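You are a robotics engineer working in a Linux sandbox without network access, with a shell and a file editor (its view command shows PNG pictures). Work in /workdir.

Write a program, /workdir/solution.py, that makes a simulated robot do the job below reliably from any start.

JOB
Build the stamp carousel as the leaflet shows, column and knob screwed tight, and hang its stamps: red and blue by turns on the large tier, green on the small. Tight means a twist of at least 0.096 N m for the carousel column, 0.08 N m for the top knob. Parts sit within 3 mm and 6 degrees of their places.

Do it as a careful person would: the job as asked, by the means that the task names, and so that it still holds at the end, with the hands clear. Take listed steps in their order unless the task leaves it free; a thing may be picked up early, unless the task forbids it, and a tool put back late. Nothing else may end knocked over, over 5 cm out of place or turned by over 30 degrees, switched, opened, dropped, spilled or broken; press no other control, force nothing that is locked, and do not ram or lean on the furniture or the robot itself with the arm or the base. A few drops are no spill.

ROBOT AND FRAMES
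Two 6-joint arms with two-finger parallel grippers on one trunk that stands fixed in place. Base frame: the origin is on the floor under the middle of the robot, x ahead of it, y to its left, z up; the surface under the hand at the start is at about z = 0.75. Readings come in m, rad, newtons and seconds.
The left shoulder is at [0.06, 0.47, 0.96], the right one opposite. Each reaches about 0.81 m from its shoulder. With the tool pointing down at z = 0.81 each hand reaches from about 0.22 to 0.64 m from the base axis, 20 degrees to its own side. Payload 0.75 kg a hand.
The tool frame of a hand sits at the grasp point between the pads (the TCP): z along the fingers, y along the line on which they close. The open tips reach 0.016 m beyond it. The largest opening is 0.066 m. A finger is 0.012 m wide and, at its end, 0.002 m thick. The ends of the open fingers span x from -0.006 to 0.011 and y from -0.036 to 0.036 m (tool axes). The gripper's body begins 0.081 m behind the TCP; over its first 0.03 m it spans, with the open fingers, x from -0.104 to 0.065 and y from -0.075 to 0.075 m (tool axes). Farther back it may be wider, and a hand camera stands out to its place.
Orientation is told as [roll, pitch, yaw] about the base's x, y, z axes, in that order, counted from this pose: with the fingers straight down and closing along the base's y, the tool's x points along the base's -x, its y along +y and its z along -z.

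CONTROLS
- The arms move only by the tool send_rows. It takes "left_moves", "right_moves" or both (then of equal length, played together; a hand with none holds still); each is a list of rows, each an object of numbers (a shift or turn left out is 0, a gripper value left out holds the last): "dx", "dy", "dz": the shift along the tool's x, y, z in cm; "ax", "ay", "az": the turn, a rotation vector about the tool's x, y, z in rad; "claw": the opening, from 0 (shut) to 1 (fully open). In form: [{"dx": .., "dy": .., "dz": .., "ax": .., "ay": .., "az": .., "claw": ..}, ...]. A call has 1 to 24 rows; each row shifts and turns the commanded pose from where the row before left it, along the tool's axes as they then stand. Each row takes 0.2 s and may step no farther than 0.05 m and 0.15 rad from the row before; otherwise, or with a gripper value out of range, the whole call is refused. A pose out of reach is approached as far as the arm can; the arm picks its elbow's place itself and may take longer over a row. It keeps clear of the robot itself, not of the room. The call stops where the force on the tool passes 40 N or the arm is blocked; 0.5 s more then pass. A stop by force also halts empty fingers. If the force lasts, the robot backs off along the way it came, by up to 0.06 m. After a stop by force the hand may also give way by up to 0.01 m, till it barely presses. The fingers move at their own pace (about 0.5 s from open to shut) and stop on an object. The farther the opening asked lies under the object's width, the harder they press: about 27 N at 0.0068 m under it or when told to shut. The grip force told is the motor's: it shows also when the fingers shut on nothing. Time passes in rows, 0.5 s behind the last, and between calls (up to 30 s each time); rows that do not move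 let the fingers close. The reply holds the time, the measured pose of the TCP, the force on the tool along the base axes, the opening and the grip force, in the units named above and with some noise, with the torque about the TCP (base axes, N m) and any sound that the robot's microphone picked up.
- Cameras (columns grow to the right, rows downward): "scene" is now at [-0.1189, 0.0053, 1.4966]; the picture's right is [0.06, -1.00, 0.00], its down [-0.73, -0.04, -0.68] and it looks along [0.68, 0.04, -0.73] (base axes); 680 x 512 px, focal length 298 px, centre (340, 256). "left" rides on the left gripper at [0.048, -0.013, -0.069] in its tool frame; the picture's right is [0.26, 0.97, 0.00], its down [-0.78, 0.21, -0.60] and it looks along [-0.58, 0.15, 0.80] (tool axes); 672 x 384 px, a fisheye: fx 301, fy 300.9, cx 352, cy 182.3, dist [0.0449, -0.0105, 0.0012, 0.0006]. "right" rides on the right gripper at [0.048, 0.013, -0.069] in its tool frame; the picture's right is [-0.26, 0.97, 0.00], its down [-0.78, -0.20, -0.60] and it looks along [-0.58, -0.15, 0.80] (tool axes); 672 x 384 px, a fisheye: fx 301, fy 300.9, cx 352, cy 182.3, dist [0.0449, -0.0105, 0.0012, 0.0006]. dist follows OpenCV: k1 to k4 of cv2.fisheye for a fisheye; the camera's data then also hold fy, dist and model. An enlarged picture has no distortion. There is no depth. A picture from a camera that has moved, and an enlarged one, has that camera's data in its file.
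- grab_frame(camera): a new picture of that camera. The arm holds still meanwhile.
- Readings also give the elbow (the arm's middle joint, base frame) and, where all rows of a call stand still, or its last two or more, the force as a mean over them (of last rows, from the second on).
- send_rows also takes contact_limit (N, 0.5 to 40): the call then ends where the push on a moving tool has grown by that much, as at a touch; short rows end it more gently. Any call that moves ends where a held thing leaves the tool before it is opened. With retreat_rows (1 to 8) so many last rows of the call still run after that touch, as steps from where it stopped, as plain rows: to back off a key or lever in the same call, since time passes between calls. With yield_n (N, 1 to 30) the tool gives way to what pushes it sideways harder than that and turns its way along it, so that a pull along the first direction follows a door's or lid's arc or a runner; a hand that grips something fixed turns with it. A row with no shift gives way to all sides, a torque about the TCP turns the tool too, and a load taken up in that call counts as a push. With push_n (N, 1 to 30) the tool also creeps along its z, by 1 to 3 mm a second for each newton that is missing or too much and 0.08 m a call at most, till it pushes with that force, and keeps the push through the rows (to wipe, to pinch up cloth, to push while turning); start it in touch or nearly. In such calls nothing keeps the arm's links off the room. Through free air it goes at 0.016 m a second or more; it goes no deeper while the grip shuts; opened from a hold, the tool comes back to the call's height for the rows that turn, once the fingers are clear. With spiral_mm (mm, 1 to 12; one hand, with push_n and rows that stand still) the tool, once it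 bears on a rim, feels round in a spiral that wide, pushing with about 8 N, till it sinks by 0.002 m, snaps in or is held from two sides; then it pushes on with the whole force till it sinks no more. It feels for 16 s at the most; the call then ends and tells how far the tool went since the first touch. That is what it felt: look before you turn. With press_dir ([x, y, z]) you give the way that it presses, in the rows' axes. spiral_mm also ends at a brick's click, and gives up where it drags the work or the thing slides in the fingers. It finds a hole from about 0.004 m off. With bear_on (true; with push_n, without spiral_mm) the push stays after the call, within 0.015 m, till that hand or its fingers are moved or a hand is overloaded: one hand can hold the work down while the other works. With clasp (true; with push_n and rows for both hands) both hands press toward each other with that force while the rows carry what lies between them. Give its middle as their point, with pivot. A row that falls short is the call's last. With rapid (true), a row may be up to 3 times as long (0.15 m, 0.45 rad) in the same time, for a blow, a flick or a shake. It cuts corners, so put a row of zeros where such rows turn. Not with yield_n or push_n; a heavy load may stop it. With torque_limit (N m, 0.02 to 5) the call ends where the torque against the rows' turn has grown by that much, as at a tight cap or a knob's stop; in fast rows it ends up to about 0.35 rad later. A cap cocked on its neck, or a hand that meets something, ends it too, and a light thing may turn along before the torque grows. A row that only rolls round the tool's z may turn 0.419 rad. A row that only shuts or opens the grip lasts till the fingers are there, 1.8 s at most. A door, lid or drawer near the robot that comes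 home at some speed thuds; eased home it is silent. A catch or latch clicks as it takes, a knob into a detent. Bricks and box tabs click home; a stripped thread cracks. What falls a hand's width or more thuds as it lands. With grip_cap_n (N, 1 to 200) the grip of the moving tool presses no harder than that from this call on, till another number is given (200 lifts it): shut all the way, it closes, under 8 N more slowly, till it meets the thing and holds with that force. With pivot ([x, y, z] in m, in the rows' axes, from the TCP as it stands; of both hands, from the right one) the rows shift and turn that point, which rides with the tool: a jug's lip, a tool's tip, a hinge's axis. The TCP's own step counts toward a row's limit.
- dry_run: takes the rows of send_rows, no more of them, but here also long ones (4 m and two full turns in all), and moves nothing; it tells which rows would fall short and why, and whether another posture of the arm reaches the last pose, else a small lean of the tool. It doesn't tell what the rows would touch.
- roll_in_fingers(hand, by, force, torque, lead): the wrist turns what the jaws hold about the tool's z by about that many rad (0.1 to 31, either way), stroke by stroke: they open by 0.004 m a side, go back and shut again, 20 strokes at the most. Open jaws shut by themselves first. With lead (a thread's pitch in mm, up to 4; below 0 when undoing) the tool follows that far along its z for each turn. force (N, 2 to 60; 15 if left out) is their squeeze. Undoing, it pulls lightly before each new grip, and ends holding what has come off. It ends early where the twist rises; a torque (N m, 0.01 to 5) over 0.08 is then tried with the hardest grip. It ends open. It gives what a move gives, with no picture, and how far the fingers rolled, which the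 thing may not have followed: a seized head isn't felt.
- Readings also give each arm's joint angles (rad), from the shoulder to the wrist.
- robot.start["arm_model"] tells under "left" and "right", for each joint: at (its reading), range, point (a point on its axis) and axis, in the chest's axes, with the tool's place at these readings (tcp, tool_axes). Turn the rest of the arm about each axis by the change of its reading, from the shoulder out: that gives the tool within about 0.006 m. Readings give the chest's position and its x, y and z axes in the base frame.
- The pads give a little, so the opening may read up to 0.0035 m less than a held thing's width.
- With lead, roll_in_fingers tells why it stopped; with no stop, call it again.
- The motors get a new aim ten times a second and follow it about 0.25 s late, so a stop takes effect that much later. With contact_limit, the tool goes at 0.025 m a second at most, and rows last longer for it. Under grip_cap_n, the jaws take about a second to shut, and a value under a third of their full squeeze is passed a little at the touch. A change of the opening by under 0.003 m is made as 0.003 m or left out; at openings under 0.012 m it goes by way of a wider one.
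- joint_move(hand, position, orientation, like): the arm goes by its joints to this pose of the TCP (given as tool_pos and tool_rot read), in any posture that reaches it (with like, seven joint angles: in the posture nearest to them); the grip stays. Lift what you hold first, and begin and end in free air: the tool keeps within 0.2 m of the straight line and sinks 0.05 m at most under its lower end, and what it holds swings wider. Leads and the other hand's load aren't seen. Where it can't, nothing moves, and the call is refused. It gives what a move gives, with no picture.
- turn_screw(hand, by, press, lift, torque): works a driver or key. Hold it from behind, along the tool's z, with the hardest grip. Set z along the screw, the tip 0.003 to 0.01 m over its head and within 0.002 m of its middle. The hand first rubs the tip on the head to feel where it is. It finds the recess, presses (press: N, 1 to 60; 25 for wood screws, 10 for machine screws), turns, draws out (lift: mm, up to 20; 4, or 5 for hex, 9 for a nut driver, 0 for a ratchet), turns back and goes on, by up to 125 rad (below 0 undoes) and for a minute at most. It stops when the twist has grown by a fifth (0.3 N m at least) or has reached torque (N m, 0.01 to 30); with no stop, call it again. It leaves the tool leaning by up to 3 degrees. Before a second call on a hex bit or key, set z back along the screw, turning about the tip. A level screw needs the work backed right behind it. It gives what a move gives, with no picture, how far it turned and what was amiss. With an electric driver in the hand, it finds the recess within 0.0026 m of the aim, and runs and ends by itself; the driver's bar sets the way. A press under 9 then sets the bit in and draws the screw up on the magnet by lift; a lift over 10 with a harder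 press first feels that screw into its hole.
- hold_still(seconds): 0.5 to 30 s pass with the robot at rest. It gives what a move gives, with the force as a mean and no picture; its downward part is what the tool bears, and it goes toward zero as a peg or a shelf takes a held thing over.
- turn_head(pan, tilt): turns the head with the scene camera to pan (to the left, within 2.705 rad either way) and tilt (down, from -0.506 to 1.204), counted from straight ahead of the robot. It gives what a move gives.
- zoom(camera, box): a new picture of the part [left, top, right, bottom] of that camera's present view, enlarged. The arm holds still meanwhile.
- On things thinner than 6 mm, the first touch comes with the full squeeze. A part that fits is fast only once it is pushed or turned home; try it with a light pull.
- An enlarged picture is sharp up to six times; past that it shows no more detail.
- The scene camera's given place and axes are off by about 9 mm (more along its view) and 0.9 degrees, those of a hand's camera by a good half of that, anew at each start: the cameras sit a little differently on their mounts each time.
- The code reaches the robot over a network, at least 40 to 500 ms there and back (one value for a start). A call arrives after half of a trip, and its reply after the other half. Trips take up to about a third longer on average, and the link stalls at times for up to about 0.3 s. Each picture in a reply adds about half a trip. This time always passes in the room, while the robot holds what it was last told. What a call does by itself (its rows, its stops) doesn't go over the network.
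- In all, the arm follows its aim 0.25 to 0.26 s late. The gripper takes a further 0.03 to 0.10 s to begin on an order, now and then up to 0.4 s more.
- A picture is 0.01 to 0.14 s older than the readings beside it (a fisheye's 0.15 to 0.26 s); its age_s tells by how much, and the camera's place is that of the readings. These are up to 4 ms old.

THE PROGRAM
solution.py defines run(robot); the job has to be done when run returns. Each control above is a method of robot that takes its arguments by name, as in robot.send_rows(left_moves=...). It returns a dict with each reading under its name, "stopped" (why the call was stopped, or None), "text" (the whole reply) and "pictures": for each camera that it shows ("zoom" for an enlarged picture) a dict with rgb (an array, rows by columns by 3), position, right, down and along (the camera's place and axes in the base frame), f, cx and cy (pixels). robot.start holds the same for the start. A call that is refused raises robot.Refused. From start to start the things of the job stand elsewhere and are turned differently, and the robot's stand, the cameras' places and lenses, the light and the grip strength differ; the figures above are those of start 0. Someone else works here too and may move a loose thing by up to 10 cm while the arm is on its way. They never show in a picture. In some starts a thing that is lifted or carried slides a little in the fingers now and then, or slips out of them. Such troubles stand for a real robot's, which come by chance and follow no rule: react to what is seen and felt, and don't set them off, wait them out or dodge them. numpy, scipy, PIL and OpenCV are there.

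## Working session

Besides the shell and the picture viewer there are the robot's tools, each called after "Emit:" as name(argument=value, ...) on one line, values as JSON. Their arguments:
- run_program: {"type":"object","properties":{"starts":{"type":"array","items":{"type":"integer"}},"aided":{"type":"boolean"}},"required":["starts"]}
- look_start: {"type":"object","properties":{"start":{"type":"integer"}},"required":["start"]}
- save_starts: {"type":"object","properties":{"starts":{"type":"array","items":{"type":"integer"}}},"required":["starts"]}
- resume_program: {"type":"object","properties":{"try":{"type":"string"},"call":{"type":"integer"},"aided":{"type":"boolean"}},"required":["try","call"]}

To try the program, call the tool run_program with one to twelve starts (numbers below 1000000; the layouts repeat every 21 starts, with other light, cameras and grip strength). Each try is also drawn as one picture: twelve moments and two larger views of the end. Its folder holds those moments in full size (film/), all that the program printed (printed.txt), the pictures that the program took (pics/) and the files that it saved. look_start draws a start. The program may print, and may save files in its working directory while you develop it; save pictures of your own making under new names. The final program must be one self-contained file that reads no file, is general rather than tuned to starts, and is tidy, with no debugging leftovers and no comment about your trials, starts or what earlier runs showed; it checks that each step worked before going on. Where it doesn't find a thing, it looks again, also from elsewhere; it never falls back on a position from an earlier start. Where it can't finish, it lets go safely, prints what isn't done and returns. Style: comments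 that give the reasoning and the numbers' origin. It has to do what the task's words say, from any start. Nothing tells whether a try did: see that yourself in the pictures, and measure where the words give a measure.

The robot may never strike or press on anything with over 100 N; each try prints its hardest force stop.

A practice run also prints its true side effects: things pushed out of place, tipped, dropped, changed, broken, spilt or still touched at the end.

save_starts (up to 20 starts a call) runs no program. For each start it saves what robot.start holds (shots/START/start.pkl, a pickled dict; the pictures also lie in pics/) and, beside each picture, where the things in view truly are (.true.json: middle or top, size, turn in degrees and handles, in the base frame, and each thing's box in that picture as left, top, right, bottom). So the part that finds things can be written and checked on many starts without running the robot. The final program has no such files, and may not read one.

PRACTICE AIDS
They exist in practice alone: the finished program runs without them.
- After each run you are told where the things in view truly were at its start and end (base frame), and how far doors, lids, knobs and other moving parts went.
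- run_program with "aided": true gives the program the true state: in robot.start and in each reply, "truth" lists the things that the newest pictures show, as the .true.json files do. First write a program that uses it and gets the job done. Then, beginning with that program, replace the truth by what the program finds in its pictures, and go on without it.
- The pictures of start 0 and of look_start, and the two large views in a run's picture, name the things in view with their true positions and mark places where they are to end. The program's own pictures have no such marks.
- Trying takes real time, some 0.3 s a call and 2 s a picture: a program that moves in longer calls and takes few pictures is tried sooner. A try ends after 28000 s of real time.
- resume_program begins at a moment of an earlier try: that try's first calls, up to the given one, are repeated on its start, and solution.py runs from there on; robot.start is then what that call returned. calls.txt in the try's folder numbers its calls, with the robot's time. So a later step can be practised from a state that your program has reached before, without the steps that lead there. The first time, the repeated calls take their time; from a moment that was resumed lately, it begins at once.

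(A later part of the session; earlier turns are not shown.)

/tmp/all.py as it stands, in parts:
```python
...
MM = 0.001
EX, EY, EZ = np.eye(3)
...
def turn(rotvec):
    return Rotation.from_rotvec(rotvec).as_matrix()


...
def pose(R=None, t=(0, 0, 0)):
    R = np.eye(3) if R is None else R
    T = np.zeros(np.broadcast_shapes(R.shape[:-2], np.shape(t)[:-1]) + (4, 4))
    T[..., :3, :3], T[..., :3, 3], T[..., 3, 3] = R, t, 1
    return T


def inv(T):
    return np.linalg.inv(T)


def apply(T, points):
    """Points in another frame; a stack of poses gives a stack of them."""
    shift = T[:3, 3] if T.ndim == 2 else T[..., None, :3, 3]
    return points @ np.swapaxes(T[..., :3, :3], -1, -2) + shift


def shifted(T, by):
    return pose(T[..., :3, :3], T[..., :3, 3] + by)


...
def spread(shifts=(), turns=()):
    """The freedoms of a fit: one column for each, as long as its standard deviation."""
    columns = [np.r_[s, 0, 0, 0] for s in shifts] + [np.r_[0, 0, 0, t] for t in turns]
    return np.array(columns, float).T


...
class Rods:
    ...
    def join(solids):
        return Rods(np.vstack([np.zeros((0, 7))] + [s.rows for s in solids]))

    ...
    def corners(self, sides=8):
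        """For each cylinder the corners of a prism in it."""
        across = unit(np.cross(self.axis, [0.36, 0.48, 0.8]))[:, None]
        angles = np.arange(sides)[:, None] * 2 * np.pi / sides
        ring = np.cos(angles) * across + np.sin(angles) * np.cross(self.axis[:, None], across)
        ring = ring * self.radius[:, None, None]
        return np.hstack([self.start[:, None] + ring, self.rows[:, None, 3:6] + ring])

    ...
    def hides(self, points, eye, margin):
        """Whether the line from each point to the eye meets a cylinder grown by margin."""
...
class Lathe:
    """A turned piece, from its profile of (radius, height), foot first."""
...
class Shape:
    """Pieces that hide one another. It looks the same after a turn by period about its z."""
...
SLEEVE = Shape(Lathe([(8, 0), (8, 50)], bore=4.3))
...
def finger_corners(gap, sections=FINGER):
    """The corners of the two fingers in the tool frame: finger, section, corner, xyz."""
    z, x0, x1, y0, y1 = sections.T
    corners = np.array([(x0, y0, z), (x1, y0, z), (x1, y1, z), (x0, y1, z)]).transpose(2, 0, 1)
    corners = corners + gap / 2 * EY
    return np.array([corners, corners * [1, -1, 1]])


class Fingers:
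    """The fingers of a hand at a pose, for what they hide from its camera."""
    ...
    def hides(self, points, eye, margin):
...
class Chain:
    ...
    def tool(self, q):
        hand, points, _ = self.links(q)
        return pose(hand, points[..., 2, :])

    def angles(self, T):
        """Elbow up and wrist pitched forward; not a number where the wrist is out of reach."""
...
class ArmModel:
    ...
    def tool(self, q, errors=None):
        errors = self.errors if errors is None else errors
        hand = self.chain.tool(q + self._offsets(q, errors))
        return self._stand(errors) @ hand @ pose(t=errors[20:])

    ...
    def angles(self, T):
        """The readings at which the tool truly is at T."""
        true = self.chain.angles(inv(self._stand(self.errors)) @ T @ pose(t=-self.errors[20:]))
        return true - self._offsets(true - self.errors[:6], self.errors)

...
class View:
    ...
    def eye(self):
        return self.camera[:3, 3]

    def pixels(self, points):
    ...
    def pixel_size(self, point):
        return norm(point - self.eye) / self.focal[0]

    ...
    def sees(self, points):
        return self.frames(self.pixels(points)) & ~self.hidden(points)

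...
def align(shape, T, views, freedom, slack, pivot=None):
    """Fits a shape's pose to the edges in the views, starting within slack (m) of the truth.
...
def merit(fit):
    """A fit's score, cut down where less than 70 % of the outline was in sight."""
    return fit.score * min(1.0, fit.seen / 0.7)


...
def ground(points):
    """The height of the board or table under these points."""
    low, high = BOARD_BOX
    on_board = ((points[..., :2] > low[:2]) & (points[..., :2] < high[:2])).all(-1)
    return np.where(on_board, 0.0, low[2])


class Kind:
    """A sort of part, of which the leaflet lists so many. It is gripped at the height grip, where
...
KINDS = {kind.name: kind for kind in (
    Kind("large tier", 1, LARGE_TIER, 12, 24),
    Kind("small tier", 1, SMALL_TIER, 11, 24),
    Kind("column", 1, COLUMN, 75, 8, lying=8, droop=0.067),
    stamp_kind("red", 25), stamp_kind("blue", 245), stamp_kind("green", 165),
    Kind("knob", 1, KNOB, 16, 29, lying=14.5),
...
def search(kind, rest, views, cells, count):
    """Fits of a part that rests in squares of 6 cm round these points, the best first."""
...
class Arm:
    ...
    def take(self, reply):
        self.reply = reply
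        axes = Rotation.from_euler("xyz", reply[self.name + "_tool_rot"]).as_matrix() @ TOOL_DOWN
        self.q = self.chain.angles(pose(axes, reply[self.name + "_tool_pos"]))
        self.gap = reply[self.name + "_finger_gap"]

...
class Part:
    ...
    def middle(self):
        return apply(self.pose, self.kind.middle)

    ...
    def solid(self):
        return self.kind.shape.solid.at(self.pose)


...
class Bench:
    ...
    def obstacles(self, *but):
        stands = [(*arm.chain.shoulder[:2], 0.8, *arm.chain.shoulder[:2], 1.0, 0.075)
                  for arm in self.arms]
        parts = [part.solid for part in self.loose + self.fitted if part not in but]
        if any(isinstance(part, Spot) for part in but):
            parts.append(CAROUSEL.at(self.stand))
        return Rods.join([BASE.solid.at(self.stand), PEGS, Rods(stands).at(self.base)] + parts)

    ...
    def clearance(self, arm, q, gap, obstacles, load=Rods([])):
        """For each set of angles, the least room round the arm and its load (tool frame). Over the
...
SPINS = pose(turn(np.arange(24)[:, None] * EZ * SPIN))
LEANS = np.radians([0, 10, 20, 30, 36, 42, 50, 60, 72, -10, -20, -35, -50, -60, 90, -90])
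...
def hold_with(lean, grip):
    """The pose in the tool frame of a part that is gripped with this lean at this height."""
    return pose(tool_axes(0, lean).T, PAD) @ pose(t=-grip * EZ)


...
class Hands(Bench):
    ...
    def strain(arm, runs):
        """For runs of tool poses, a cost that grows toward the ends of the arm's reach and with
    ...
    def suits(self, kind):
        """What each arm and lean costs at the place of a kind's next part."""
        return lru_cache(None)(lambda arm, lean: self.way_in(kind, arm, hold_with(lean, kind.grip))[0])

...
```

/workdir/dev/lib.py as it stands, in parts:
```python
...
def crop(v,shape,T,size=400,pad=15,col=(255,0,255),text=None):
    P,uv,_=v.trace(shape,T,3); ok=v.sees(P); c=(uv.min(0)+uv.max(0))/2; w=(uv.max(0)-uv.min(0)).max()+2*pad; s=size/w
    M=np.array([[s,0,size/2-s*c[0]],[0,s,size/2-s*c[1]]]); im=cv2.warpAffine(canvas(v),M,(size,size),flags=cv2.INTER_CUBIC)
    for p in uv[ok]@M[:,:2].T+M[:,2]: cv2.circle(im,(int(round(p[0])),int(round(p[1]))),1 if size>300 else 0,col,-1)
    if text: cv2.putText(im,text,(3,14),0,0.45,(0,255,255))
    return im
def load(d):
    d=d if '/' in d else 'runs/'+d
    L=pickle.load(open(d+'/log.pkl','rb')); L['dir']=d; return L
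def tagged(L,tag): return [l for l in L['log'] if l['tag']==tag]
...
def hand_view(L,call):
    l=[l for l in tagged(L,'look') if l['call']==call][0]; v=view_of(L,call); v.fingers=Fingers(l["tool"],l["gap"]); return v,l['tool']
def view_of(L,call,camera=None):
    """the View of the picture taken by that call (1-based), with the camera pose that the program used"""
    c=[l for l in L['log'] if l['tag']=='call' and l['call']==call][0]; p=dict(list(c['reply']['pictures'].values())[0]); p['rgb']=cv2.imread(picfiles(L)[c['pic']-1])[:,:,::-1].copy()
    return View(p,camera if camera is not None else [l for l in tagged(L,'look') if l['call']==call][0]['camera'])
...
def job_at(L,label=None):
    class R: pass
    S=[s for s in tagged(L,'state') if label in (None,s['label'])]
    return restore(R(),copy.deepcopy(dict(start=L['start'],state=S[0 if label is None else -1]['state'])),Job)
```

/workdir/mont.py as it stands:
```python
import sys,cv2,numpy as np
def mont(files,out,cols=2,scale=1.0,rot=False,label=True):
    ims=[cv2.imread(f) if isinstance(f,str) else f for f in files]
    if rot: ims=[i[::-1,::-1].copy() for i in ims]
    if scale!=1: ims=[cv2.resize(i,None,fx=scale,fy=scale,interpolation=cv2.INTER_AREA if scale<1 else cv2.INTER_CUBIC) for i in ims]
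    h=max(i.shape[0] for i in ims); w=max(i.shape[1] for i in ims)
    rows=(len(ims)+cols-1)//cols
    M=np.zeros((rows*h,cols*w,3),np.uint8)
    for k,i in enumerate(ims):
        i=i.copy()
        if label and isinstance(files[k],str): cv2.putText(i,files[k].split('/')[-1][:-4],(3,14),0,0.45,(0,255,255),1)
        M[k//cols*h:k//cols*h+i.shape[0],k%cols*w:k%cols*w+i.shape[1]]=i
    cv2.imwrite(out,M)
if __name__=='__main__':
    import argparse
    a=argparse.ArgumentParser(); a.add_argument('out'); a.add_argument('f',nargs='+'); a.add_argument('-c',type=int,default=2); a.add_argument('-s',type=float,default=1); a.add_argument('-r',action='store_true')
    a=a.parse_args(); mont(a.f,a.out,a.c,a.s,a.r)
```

```bash
cd /workdir && python3 dev/r.py 018_start3 225 600 | grep -E "TROUBLE|reloc|found|gone|lookout|plan|STATE|gripped|SLID" | cut -c1-150; python3 - <<'EOF'
exec(open('/workdir/dev/lib.py').read())
np.set_printoptions(precision=0,suppress=True,linewidth=220)
for run in ('018_start12','018_start3','018_start0','016_start5'):
    L=load(run); b=job_at(L); a=b.arms[0]
    for l in L['log']:
        if l['tag']=='gripped': g=l
        if l['tag']=='call':
            if l['reply'].get('stopped'):
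                a.take(prev['reply']); p0=a.tool[:3,3]; a.take(l['reply']); print(run,l['call'],g['name'],f"{l['t']-g['t']:.1f}s after grip, call took {l['t']-prev['t']:.1f}",'from',p0*1e3,'stop',a.tool[:3,3]*1e3,'gap',a.gap,l['reply']['stopped'][:18],len(l['kw']['left_moves']),[round(np.hypot(np.hypot(r['dx'],r['dy']),r['dz']),1) for r in l['kw']['left_moves'][:10]])
            if 'left_tool_pos' in l['reply']: prev=l
EOF
```

```text
c235 t554 STATE step1
c235 t554 plan bush left 2.3 lean 20
c240 t568 gripped bush gap 18.9 miss [-0.6 -0.1  0.3]
c260 t596 STATE step2
c260 t596 plan large tier left 1.9 lean 30
c268 t619 gripped large tier gap 23.5 miss [-0.  -0.  -0.8]
c271 t626 TROUBLE Trouble('the left arm was stopped on its way')['step', 'build', 'thread', 'line_up', 'carry', 'travel', 'follow']
c280 t644 lookout left [-150.  200.  130.] cells 35 for ['large tier']
c281 t644 found large tier [-31. 253.   9.] 0.81 
c281 t644 STATE stock281
c281 t644 plan large tier left 2.2 lean 20
c292 t675 gripped large tier gap 22.8 miss [-1.7 -0.3 -0.3]
c310 t706 STATE step3
c310 t706 plan sleeve None inf 
c310 t706 relocating small tier to [ 25. 190.   8.] with left lean -0.17 cost 0.9 later 0.9
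c315 t744 gripped small tier gap 21.6 miss [ 0.1 -0.1 -0.1]
c322 t755 plan sleeve None inf 
c322 t755 relocating small tier to [ 25. 190.   8.] with left lean 0.00 cost 1.0 later 0.9
c326 t790 gripped small tier gap 21.6 miss [-1.1 -0.2 -0.1]
c333 t800 plan sleeve None inf 
c333 t800 relocating small tier to [ 25. 190.   8.] with left lean -0.35 cost 1.1 later 1.2
c338 t832 gripped small tier gap 23.2 miss [ 0.2  0.2 -0.3]
c345 t845 plan sleeve None inf 
c345 t845 relocating small tier to [ 25. 190.   8.] with left lean 0.17 cost 1.4 later 1.2
c352 t885 gripped small tier gap 23.2 miss [0.7 0.2 0.4]
c359 t895 TROUBLE Trouble('neither hand gets at the sleeve')['step', 'build', 'thread', 'prepare']
c367 t903 STATE stock367
c367 t903 plan sleeve None inf 
c367 t903 relocating small tier to [ 25. 190.   8.] with left lean -0.17 cost 1.4 later 1.4
c371 t941 gripped small tier gap 22.5 miss [ 0.7 -1.   0.1]
c378 t951 plan sleeve None inf 
c378 t951 relocating small tier to [ 25. 190.   8.] with left lean 0.00 cost 1.5 later 1.4
c382 t983 gripped small tier gap 22.3 miss [ 0.6 -0.3  0. ]
c389 t993 plan sleeve None inf 
c389 t993 relocating small tier to [ 25. 190.   8.] with left lean 0.35 cost 1.6 later 1.4
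c394 t1031 gripped small tier gap 21.6 miss [-0.3 -0.3 -0.4]
c401 t1041 plan sleeve None inf 
c401 t1041 relocating small tier to [ 25. 190.   8.] with left lean -0.35 cost 1.6 later 1.7
c405 t1076 gripped small tier gap 22.3 miss [-0.3  0.4 -0.8]
c406 t1077 TROUBLE Trouble('the left arm was stopped on its way')['step', 'build', 'thread', 'prepare', '<genexpr>', 'relocate', 'pick', 'move', 'foll
c412 t1084 found small tier [ 25. 189.   8.] 0.91 
c413 t1084 STATE stock413
c413 t1084 plan sleeve None inf 
c413 t1084 relocating small tier to [ 25. 190.   8.] with left lean -0.61 cost 1.7 later 1.7
c417 t1124 gripped small tier gap 21.6 miss [ 0.1  0.6 -0.1]
c424 t1134 plan sleeve None inf 
c424 t1134 relocating small tier to [ 25. 190.   8.] with left lean 0.17 cost 1.9 later 1.7
c431 t1177 gripped small tier gap 23.2 miss [ 0.   0.6 -0.2]
c438 t1186 plan sleeve None inf 
c438 t1186 relocating small tier to [ 25. 190.   8.] with left lean -0.17 cost 1.9 later 1.8
c443 t1219 gripped small tier gap 22.3 miss [-0.8  0.4 -0.3]
c450 t1229 plan sleeve None inf 
c450 t1229 relocating small tier to [ 25. 190.   8.] with left lean 0.52 cost 2.0 later 1.8
c455 t1264 gripped small tier gap 21.9 miss [-0.5  0.3 -0.1]
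c462 t1274 TROUBLE Trouble('neither hand gets at the sleeve')['step', 'build', 'thread', 'prepare']
c470 t1282 STATE stock470
c470 t1282 plan sleeve None inf 
c470 t1282 relocating small tier to [ 25. 190.   8.] with left lean 0.00 cost 2.0 later 1.9
c476 t1323 gripped small tier gap 22.3 miss [-0.5  0.5  0.2]
c483 t1333 plan sleeve None inf 
c483 t1333 relocating small tier to [ 25. 190.   8.] with left lean 0.35 cost 2.1 later 1.9
c488 t1370 gripped small tier gap 22.3 miss [ 0.4  0.1 -0.9]
c495 t1380 plan sleeve None inf 
c495 t1380 relocating small tier to [ 25. 190.   8.] with left lean -0.35 cost 2.1 later 2.1
c500 t1418 gripped small tier gap 23.2 miss [ 0. -0.  0.]
c507 t1432 plan sleeve None inf 
c507 t1432 relocating small tier to [ 25. 190.   8.] with left lean -0.61 cost 2.2 later 2.1
c517 t1473 gripped small tier gap 23.2 miss [-1.1  0.1 -0.6]
c524 t1483 TROUBLE Trouble('neither hand gets at the sleeve')['step', 'build', 'thread', 'prepare']
c531 t1490 STATE stock531
c531 t1490 plan sleeve None inf 
c531 t1490 relocating small tier to [ 25. 190.   8.] with left lean 0.63 cost 2.3 later 2.1
c538 t1534 gripped small tier gap 22.3 miss [-0.5 -0.3  0. ]
c545 t1544 plan sleeve None inf 
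c545 t1544 relocating small tier to [ 25. 190.   8.] with left lean 0.17 cost 2.4 later 2.2
c550 t1583 gripped small tier gap 21.6 miss [0.  0.6 0.2]
c557 t1593 plan sleeve None inf 
c557 t1593 relocating small tier to [ 25. 190.   8.] with left lean -0.17 cost 2.4 later 2.3
c564 t1636 gripped small tier gap 22.5 miss [ 0.4 -0.3 -0.4]
c571 t1647 plan sleeve None inf 
c571 t1647 relocating small tier to [ 25. 190.   8.] with left lean 0.52 cost 2.5 later 2.3
c576 t1687 gripped small tier gap 23.0 miss [ 0.1 -0.3  0.4]
c583 t1697 TROUBLE Trouble('neither hand gets at the sleeve')['step', 'build', 'thread', 'prepare']
018_start12 341 knob 7.1s after grip, call took 5.2 from [ 115. -106.   46.] stop [  85. -110.   87.] gap 0.0 stopped in row 7 ( 24 [np.float64(3.0), np.float64(0.0), np.float64(1.0), np.float64(0.8), np.float64(0.8), np.float64(0.8), np.float64(0.8), np.float64(0.7), np.float64(0.7), np.float64(0.7)]
018_start3 271 large tier 6.9s after grip, call took 5.1 from [-28. 254.  42.] stop [-39. 241. 147.] gap 0.0 stopped in row 6 ( 18 [np.float64(2.8), np.float64(2.5), np.float64(2.5), np.float64(2.5), np.float64(0.0), np.float64(3.5), np.float64(3.2), np.float64(3.2), np.float64(3.3), np.float64(2.9)]
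018_start3 406 small tier 1.3s after grip, call took 1.3 from [ 30. 186.  21.] stop [ 31. 185.  42.] gap 0.0 stopped in row 5 ( 6 [np.float64(1.4), np.float64(0.7), np.float64(0.7), np.float64(0.0), np.float64(0.0), np.float64(0.8)]
018_start0 279 small tier 6.6s after grip, call took 4.8 from [ 83. 135.  42.] stop [-37. 121. 147.] gap 0.0 stopped in row 8 ( 16 [np.float64(2.8), np.float64(2.0), np.float64(0.0), np.float64(3.1), np.float64(2.9), np.float64(2.9), np.float64(3.0), np.float64(2.8), np.float64(2.7), np.float64(3.0)]
016_start5 178 bush 5.3s after grip, call took 3.4 from [-37. 119.  40.] stop [-81.  -6. 165.] gap 0.0 stopped in row 8 ( 14 [np.float64(3.6), np.float64(3.2), np.float64(3.2), np.float64(3.1), np.float64(2.6), np.float64(1.2), np.float64(2.5), np.float64(2.9), np.float64(3.1), np.float64(3.1)]
```

```bash
cd /workdir && python3 - <<'EOF'
exec(open('/workdir/dev/lib.py').read())
np.set_printoptions(precision=1,suppress=True,linewidth=220)
ims=[]
for run in ('018_start5','018_start7'):
    L=load(run); F=[]
    for l in L['log']:
        if l['tag']=='fit': F.append(l)
        if l['tag']=='say' and l['text'].startswith('TROUBLE'):
            print(run,l['call'],l['text']); ims+=[cv2.imdecode(L['shown'][f['n']],1) for f in F[-2:]]
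    print([ (s['label'],round(s['t'])) for s in tagged(L,'state')])
    print([s['text'][4:] for s in tagged(L,'say') if s['text'].startswith('out ')])
    for w in ('large tier','small tier','hung','stack'):
        print(w,' '.join(f"{f['score']:.2f}/{f['seen']:.1f}" for f in F if f['what']==w and f['score']<.66))
mont(ims,'/tmp/a.png',5,.9)
EOF
```

```text
018_start5 474 TROUBLE Trouble("the carousel isn't as it was")['step', 'build', 'turn_down', 'check_seat', 'sight_stand']
[('stock51', 108), ('step1s', 217), ('step1', 426), ('step2', 464), ('step3', 526), ('step4', 570), ('step5', 616), ('step6', 654), ('step7s', 699), ('stock483', 1020), ('step8', 1057), ('step9', 1130), ('step10', 1202), ('step11', 1278), ('step12', 1312), ('step13', 1348), ('step14', 1435), ('step15', 1504), ('step16', 1536), ('step17', 1569), ('step18', 1627), ('step19', 1677), ('step19', 1692), ('step19', 1701), ('stock771', 1713)]
['-0.7', '0.0', '-0.1', '-0.1', '-0.4', '0.5', '0.4', '-0.1', '0.2', '0.1', '-0.1', '0.1']
large tier 0.66/0.4 0.64/0.9 0.63/0.9 0.65/0.6 0.61/0.9 0.62/0.8 0.65/0.8 0.66/0.8 0.65/0.8
small tier 0.61/0.9 0.61/0.9 0.63/0.6 0.62/0.4 0.64/0.4 0.60/0.9 0.60/0.9
hung 0.65/0.4 0.50/0.4
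stack 0.00/0.0 0.66/0.2 0.42/0.2
018_start7 534 TROUBLE Trouble("the large tier isn't to be seen")['step', 'hang', 'sight_tier']
018_start7 714 TROUBLE Trouble("the small tier isn't to be seen")['step', 'hang', 'sight_tier']
018_start7 767 TROUBLE Trouble("the small tier isn't to be seen")['step', 'hang', 'fetch_fork', 'turn_tier', 'sight_tiers', 'sight_tier']
018_start7 800 TROUBLE Trouble("the small tier isn't to be seen")['step', 'hang', 'fetch_fork', 'turn_tier', 'sight_tiers', 'sight_tier']
[('stock52', 137), ('step1s', 371), ('step1', 616), ('step2', 660), ('step3', 724), ('step4', 776), ('step5', 818), ('step6', 878), ('step7s', 934), ('step7', 1276), ('step8', 1327), ('stock548', 1412), ('step9', 1461), ('step10', 1542), ('step11', 1615), ('step12', 1655), ('step13', 1694), ('step14', 1808), ('step15', 1893), ('stock727', 1935), ('step16', 1983), ('step17', 2016), ('stock776', 2060), ('step18', 2108), ('stock809', 2147), ('step19', 2197), ('step19', 2213), ('stock841', 2228)]
['0.1', '-0.5', '1.1', '0.1', '-0.7', '-0.2', '-0.1', '-0.8', '-0.3', '0.4', '-0.2', '0.0']
large tier 0.64/0.6 0.65/0.9 0.65/0.9 0.65/0.9 0.64/0.8 0.66/0.8 0.66/0.8 0.65/0.4 0.65/0.8 0.65/0.8 0.64/0.8
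small tier 
hung 0.58/0.2 0.63/1.0 0.60/0.9
stack 0.61/0.6 0.66/0.6 0.64/0.6 0.65/0.5 0.66/0.3 0.65/0.4
```

View /tmp/a.png

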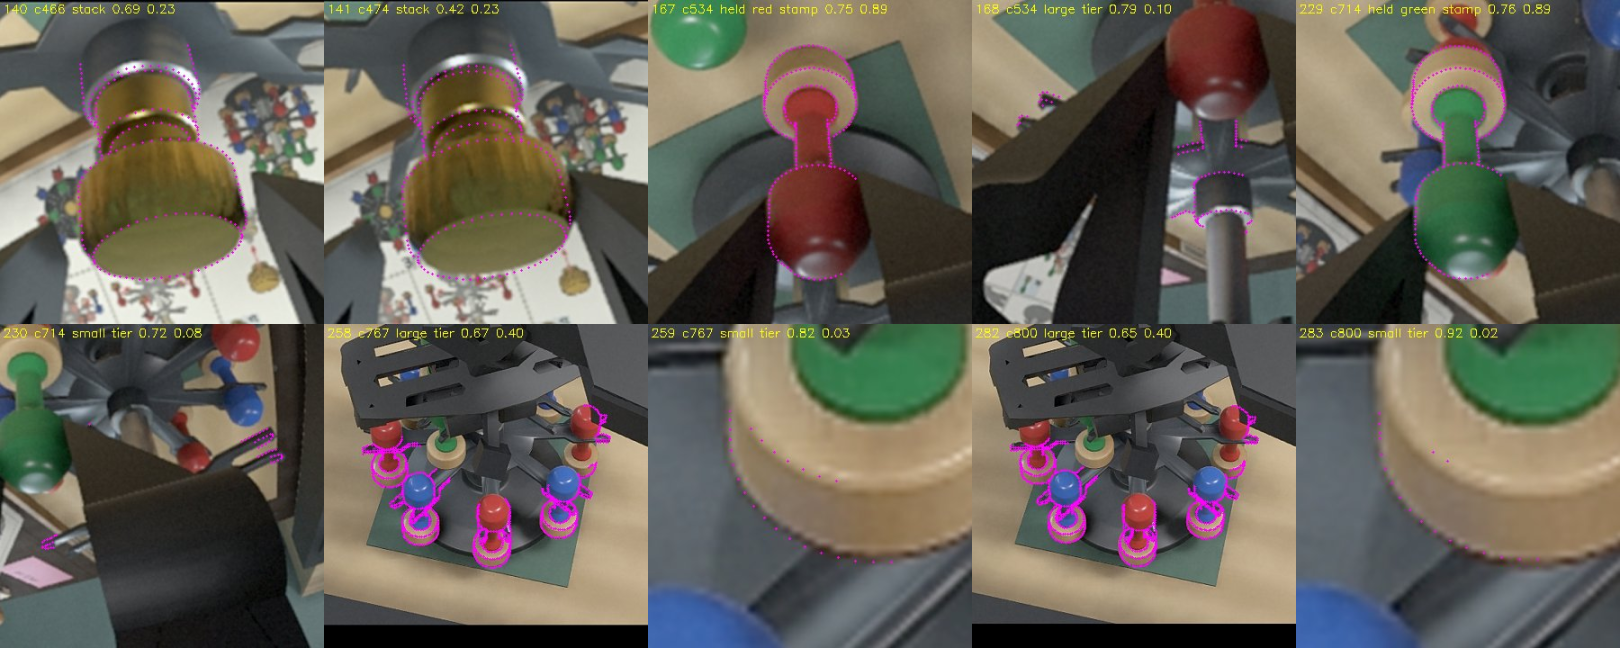

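```bash
cd /workdir
cat > /tmp/k1.py <<'EOF'
exec(open('/workdir/dev/lib.py').read())
from scipy.optimize import minimize
L0=load('018_start0'); L2=load('018_start2'); L12=load('018_start12')
def knob(p): return Shape(Lathe([(p[5],0),(p[0],0),(p[0],p[1]),(p[2],p[3]),(p[2],19),(13,p[4])],smooth=(4,)))
def rest(shape,tilt):
    R=turn(EY*tilt); r,z=shape.pieces[0].profile.T; low=(z*np.cos(tilt)-r*abs(np.sin(tilt))).min(); m=shape.height/2*EZ
    T=pose(R,-low*EZ); c=apply(T,m); return shifted(T,-c*[1,1,0])
p=[7.8,5,14.5,11,21.9,3.]
K=knob(p); kind=Kind('knob',1,K,16,29); ims=[]; cases=[]
for L,c,at in((L0,400,(75,-99)),(L2,382,(25,145)),(L2,415,(27,145)),(L2,441,(27,145)),(L0,373,(-96,130)),(L0,52,None),(L2,380,(26,145)),(L12,352,(69,-69))):
    v,tool=hand_view(L,c); best=[]
    if at is None: at=[l for l in tagged(L,'resting') if l['call']==c][0]['now'][:2,3]*1e3
    for tilt in (0,1.0,np.pi/2,np.pi):
        r=rest(K,tilt); kind.trials=lambda r_:(2.5*MM,np.linspace(0,2*np.pi,1 if abs(r_[2,2])>.9 else 24,endpoint=False))
        f=search(kind,r,[v],[np.r_[at,0]*MM],4); best.append(f[0])
    f=max(best,key=merit); print(c,[round(merit(b),2) for b in best])
    f=align(K,f.pose,[v],spread(np.eye(3)*[2,2,.3]*MM,np.eye(3)*.1),2*MM); print('   free',f.score,np.degrees(np.arccos(f.pose[2,2])),apply(f.pose,kind.middle)*1e3)
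    ims.append(crop(v,K,f.pose,380,text=f'c{c} {f.score:.2f}')); cases.append((v,f.pose))
pickle.dump([(v,T) for v,T in cases],open('/tmp/knobs.pkl','wb'))
mont(ims,'/tmp/a.png',4,1)
EOF
python3 /tmp/k1.py
```

```text
400 [np.float64(0.54), np.float64(0.47), np.float64(0.37), np.float64(0.65)]
   free 0.6865079839370175 176.23315127408338 [  75.61 -104.43   11.07]
382 [np.float64(0.26), np.float64(0.44), np.float64(0.47), np.float64(0.44)]
   free 0.463196329038721 88.26297556287408 [ 22.55 142.9   14.53]
415 [np.float64(0.35), np.float64(0.46), np.float64(0.41), np.float64(0.37)]
   free 0.46493401201115436 57.19757631609197 [ 28.28 143.71  12.5 ]
441 [np.float64(0.59), np.float64(0.71), np.float64(0.4), np.float64(0.35)]
   free 0.7726644675941041 54.31451789880873 [ 24.74 143.15  12.63]
373 [np.float64(0.87), np.float64(0.58), np.float64(0.46), np.float64(0.5)]
   free 0.8688589556971203 1.2714447867454437 [-95.69 130.36  11.08]
52 [np.float64(0.73), np.float64(0.65), np.float64(0.51), np.float64(0.28)]
   free 0.7342045013303056 0.7520492020582522 [ 112.69 -112.1    11.07]
380 [np.float64(0.77), np.float64(0.75), np.float64(0.51), np.float64(0.65)]
   free 0.7637405302694413 1.0211375580542217 [ 26.07 145.87  10.94]
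352 [np.float64(0.75), np.float64(0.81), np.float64(0.66), np.float64(0.82)]
   free 0.8223967434085192 179.53114761894096 [ 69.66 -66.18  10.96]
```

View /tmp/a.png

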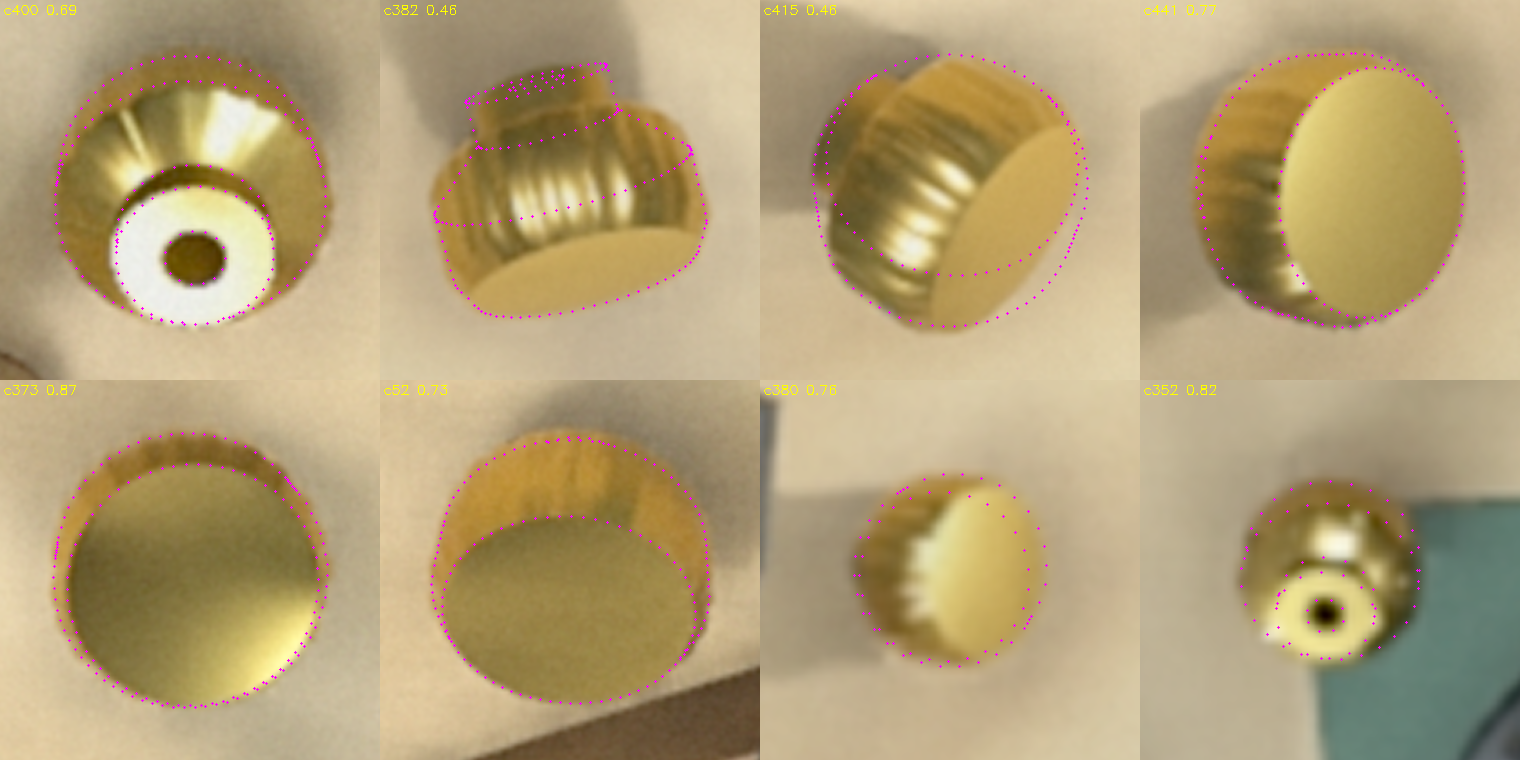

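```bash
cd /workdir && cat > /tmp/k2.py <<'EOF'
exec(open('/workdir/dev/lib.py').read())
cases=pickle.load(open('/tmp/knobs.pkl','rb'))
def knob(p): return Shape(Lathe([(3,0),(p[0],0),(p[0],p[1]),(p[2],p[3]),(p[2],p[4]),(p[5],p[6])],smooth=(4,)))
def rest(shape,tilt):
    R=turn(EY*tilt); r,z=shape.pieces[0].profile.T; low=(z*np.cos(tilt)-r*abs(np.sin(tilt))).min(); m=shape.height/2*EZ
    T=pose(R,-low*EZ); c=apply(T,m); return shifted(T,-c*[1,1,0])
p=np.array([8,5,14.8,9,19,13,22.])
# the tilted knob is the same in four pictures: fit them together
V=[cases[i][0] for i in (1,2,3,6)]; T=cases[3][1]; K=knob(p)
F=spread(np.eye(3)*[2,2,.5]*MM,np.eye(3)*.1)
poses=[align(K,T,[v],F,4*MM).pose for v in V[:3]]+[cases[i][1] for i in (0,4,5)]; views=V[:3]+[cases[i][0] for i in (0,4,5)]
def score(p,upd=False):
    K=knob(p); fits=[align(K,T,[v],F,1*MM) for v,T in zip(views,poses)]
    if upd: poses[:]=[f.pose for f in fits]; print(p,[round(f.score,2) for f in fits],[round(np.degrees(np.arccos(T[2,2]))) for T in poses],'rest tilt',np.degrees(np.arctan2(p[3],p[2]-p[0])))
    return np.mean([f.score for f in fits])
best=score(p,True)
for step in (1,.5,.25,.25):
    for i in range(7):
        for s in (1,-1):
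            while True:
                q=p.copy(); q[i]+=s*step; v=score(q)
                if v>best+.001: p,best=q,v
                else: break
    best=score(p,True)
K=knob(p)
mont([crop(v,K,T,380) for v,T in zip(views,poses)],'/tmp/a.png',3,1)
EOF
python3 /tmp/k2.py
```

```text
[ 8.   5.  14.8  9.  19.  13.  22. ] [np.float64(0.86), np.float64(0.82), np.float64(0.78), np.float64(0.78), np.float64(0.75), np.float64(0.82)] [55, 55, 54, 178, 3, 0] rest tilt 52.9269266826896
[ 8.   6.  14.8  9.  18.  13.  22. ] [np.float64(0.9), np.float64(0.84), np.float64(0.81), np.float64(0.79), np.float64(0.84), np.float64(0.83)] [55, 55, 54, 179, 2, 0] rest tilt 52.9269266826896
[ 8.   5.5 14.8  9.  17.5 13.  22. ] [np.float64(0.89), np.float64(0.83), np.float64(0.84), np.float64(0.8), np.float64(0.87), np.float64(0.83)] [55, 55, 54, 178, 2, 0] rest tilt 52.9269266826896
[ 8.    5.5  14.8   9.25 17.5  13.   22.  ] [np.float64(0.88), np.float64(0.83), np.float64(0.87), np.float64(0.79), np.float64(0.88), np.float64(0.84)] [54, 55, 54, 178, 2, 1] rest tilt 53.679086925001506
[ 8.    5.5  14.8   9.25 17.75 13.   22.  ] [np.float64(0.88), np.float64(0.83), np.float64(0.87), np.float64(0.8), np.float64(0.87), np.float64(0.85)] [55, 55, 54, 178, 2, 1] rest tilt 53.679086925001506
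```

View /tmp/a.png

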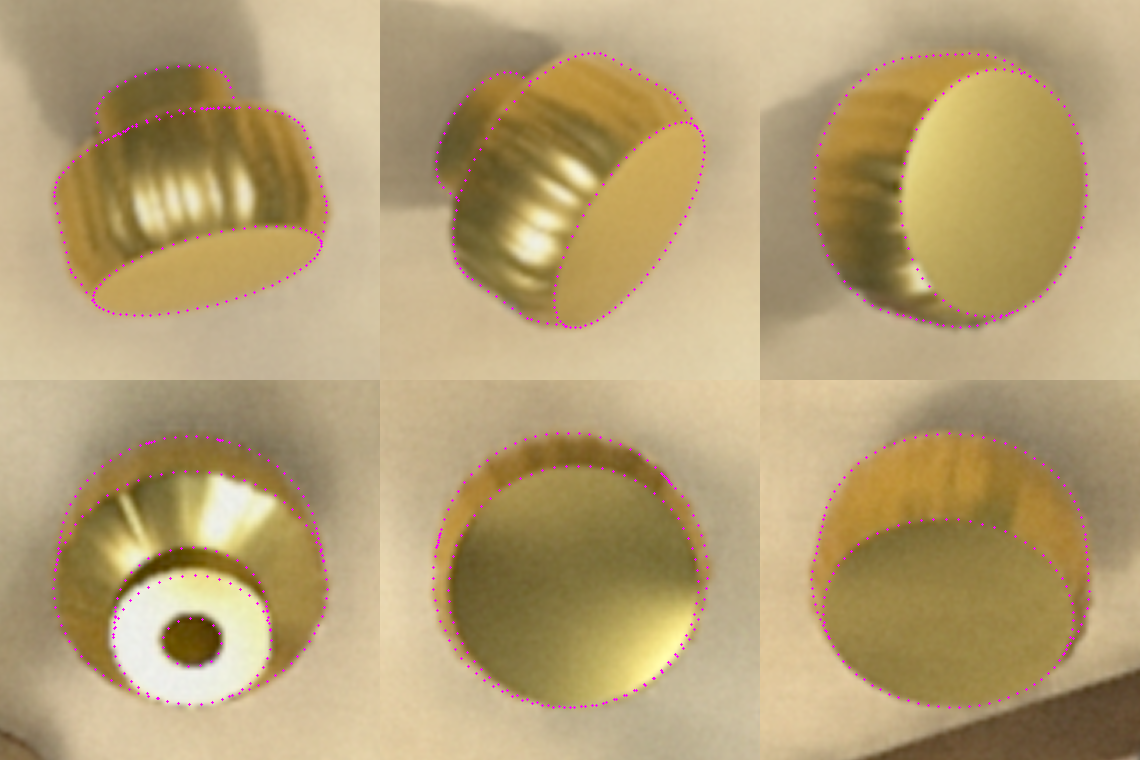

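```bash
cd /workdir && python3 - <<'EOF'
exec(open('/workdir/dev/lib.py').read())
np.set_printoptions(precision=1,suppress=True,linewidth=220)
L=load('018_start3'); b=job_at(L,'step3'); p=[p for p in b.loose if p.kind.name=='sleeve'][0]; print(p.middle*1e3,p.pose[:3,2],b.base[:3,3])
kind=p.kind; arm=b.arms[0]; suits=b.suits(kind)
for lean in LEANS:
    hold=hold_with(lean,kind.grip); poses=p.pose@SPINS; poses=np.vstack([poses, poses @ pose(turn(np.pi * EX), 2 * kind.middle)]); tools=poses@inv(hold)
    tips = apply(tools, finger_corners(kind.width)[:, 0].reshape(-1, 3))[..., 2].min(1)
    rise = np.clip(ground(p.middle) + 2 * MM - tips, 0, 4 * MM); over = p.solid.corners()[..., 2].max() + 0.014 - tips
    runs = shifted(tools[:, None], np.linspace(rise, over, 3, axis=1)[..., None] * EZ)
    s=b.strain(arm,runs); out=[]
    for k in np.flatnonzero(s<np.inf):
        if runs[k,0,2,2]>-.3: continue
        out.append((round(s[k],1),[ (b.clearance(arm,arm.model.angles(runs[k]),kind.width+w,b.obstacles(p)).min()*1e3).round(1) for w in (.014,.01,.006)]))
    if out: print(round(np.degrees(lean)),f"{suits(arm,lean):.1f}",out)
EOF
python3 - <<'EOF'
exec(open('/workdir/dev/lib.py').read())
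L=load('018_start3'); b=job_at(L,'step3'); p=[p for p in b.loose if p.kind.name=='sleeve'][0]; ims=[]
for l in tagged(L,'look'):
    if l['call']>300: break
    v=view_of(L,l['call']); uv=v.pixels(p.middle)
    if (uv>20).all() and (uv<v.size-20).all() and (l['arm']=='scene' or not Fingers(l['tool'],l['gap']).hides(p.middle[None],v.eye,0.01)[0]): ims.append((v.pixel_size(p.middle),crop(v,SLEEVE,p.pose,380,pad=60,text=str(l['call']))))
mont([i for _,i in sorted(ims,key=lambda x:x[0])[:4]],'/tmp/a.png',4,1)
EOF
```

```text
[137.3 294.7   8. ] [-0.  1.  0.] [-0.4 -0.1 -0.7]
20 0.7 [(np.float64(0.8), [np.float64(-255.4), np.float64(-255.4), np.float64(-255.4)]), (np.float64(1.1), [np.float64(-255.4), np.float64(-255.4), np.float64(-255.4)])]
30 0.7 [(np.float64(0.5), [np.float64(-129.5), np.float64(-129.5), np.float64(-129.5)]), (np.float64(0.6), [np.float64(-129.5), np.float64(-129.5), np.float64(-129.5)])]
36 0.7 [(np.float64(0.4), [np.float64(-50.6), np.float64(-50.6), np.float64(-50.6)]), (np.float64(0.5), [np.float64(-50.6), np.float64(-50.6), np.float64(-50.6)])]
42 0.8 [(np.float64(0.4), [np.float64(-3.7), np.float64(-3.8), np.float64(-3.7)]), (np.float64(0.4), [np.float64(-29.7), np.float64(-29.7), np.float64(-29.7)])]
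50 0.8 [(np.float64(0.3), [np.float64(-3.7), np.float64(-3.8), np.float64(-3.7)]), (np.float64(0.3), [np.float64(-25.3), np.float64(-25.3), np.float64(-25.3)])]
60 0.9 [(np.float64(0.3), [np.float64(-3.7), np.float64(-3.8), np.float64(-3.7)]), (np.float64(0.3), [np.float64(-25.3), np.float64(-25.3), np.float64(-25.3)])]
72 1.0 [(np.float64(0.3), [np.float64(-3.7), np.float64(-3.8), np.float64(-3.6)]), (np.float64(0.3), [np.float64(-25.3), np.float64(-25.3), np.float64(-25.3)])]
-20 0.7 [(np.float64(1.0), [np.float64(-75.1), np.float64(-75.1), np.float64(-75.1)]), (np.float64(1.3), [np.float64(-75.1), np.float64(-75.1), np.float64(-75.1)])]
-35 0.7 [(np.float64(0.7), [np.float64(-3.7), np.float64(-3.8), np.float64(-3.7)]), (np.float64(0.7), [np.float64(-27.1), np.float64(-27.1), np.float64(-27.1)])]
-50 0.7 [(np.float64(0.5), [np.float64(-3.7), np.float64(-3.8), np.float64(-3.7)]), (np.float64(0.6), [np.float64(-25.3), np.float64(-25.3), np.float64(-25.3)])]
-60 0.8 [(np.float64(0.5), [np.float64(-3.7), np.float64(-3.8), np.float64(-3.6)]), (np.float64(0.5), [np.float64(-25.3), np.float64(-25.3), np.float64(-25.3)])]
90 1.1 [(np.float64(0.3), [np.float64(-3.2), np.float64(-3.8), np.float64(-3.6)]), (np.float64(0.3), [np.float64(-3.8), np.float64(-3.8), np.float64(-3.8)])]
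-90 1.1 [(np.float64(0.3), [np.float64(-3.2), np.float64(-3.8), np.float64(-3.6)]), (np.float64(0.3), [np.float64(-3.1), np.float64(-3.8), np.float64(-3.6)])]
```

View /tmp/a.png

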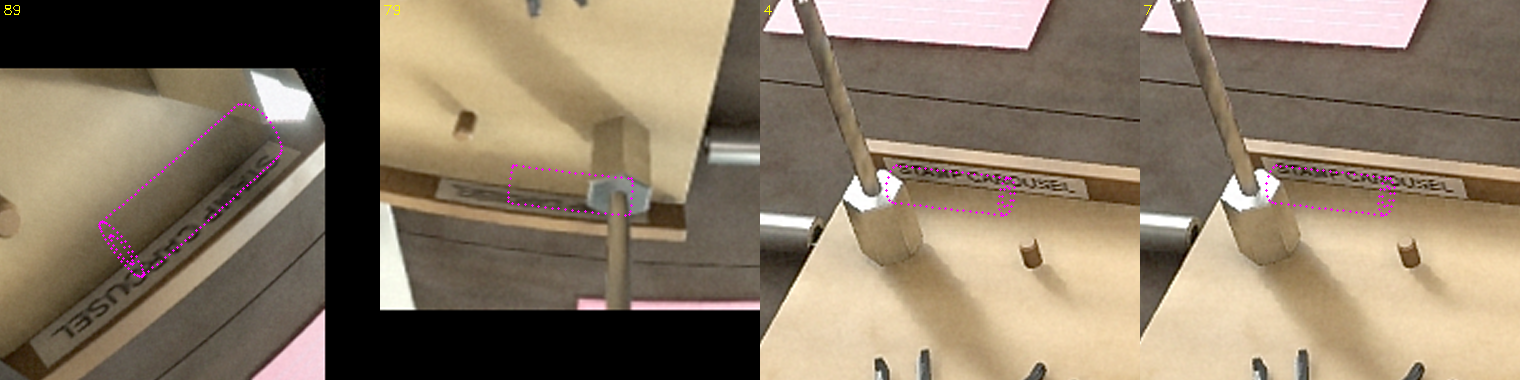

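```bash
cd /workdir && python3 dev/r.py 018_start3 0 100 | grep -E "lookout|sleeve|column|knob" | cut -c1-150|head -20; python3 - <<'EOF'
exec(open('/workdir/dev/lib.py').read())
np.set_printoptions(precision=1,suppress=True,linewidth=220)
L=load('018_start3'); b=job_at(L); kind=KINDS['sleeve']; ims=[]
for l in tagged(L,'look'):
    if l['call']>75: break
    v=view_of(L,l['call']); P=np.array([.114,.374,-.004]); uv=v.pixels(P)
    if l['arm']!='scene': v.fingers=Fingers(l['tool'],l['gap'])
    if v.sees(P[None])[0] and l['call']>4:
        f=search(kind,kind.rests[1],[v],[P*[1,1,0]],10)[0]; print(l['call'],l['arm'],f.score,f.seen,apply(f.pose,kind.middle)*1e3); ims.append(crop(v,SLEEVE,f.pose,380,pad=40,text=f"{l['call']} {f.score:.2f}"))
mont(ims[:8],'/tmp/a.png',4,1)
EOF
```

```text
c9 t5 found column [111. 313.  74.] 0.82 
c9 t5 found knob [ 119. -116.   11.] 0.88 
c54 t126 lookout left [-150.    0.  130.] cells 34 for ['sleeve']
c56 t130 lookout left [-50.   0. 220.] cells 30 for ['sleeve']
c58 t136 lookout left [-150. -100.  130.] cells 35 for ['sleeve']
c62 t150 lookout right [  50. -400.  130.] cells 29 for ['sleeve']
c64 t157 lookout right [ -50. -300.  130.] cells 31 for ['sleeve']
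c67 t169 lookout left [-50. 100. 130.] cells 34 for ['sleeve']
c69 t173 lookout left [-50. 200. 130.] cells 36 for ['sleeve']
c72 t184 lookout right [ -50. -500.  130.] cells 24 for ['sleeve']
c74 t190 lookout right [ -50. -100.  130.] cells 31 for ['sleeve']
c78 t203 lookout left [-50. 300. 130.] cells 32 for ['sleeve']
c79 t203 found sleeve [137. 295.   8.] 0.72 lying
c92 t246 plan column left 1.6 lean -0
c94 t252 resting column 0.74 1.00 grip [113.5 312.3  75. ] d [ 2.6 -0.7 -0. ] rot [ 0.   0.  -5.3]
c96 t257 gripped column gap 6.9 miss [-0.1 -0.   0.5]
c98 t259 held column SLID 0.82 0.79 grip [ 3.9  0.5 10.5] d [2.3 0.5 0.1] rot [ 0.4  0.5 -4. ]
c100 t265 held column 0.75 0.79 grip [ 3.9  0.5 10. ] d [ 0.   0.  -0.5] rot [-0.1 -0.1 -1.4]
7 scene 0.685857808325049 1.0 [112.6 373.7  -4. ]
17 right 0.6556124301280802 1.0 [109.8 399.2  -4. ]
21 right 0.6690434322572385 1.0 [101.2 374.1  -4. ]
37 left 0.8104291350389818 1.0 [104.6 397.3  -4. ]
43 left 0.6480751558272578 1.0 [124.3 357.3  -4. ]
49 left 0.6703385619693879 1.0 [112.7 373.   -4. ]
73 right 0.7501768849625653 1.0 [139.8 389.1  -4. ]
75 right 0.6768611195070285 1.0 [121.4 370.   -4. ]
```

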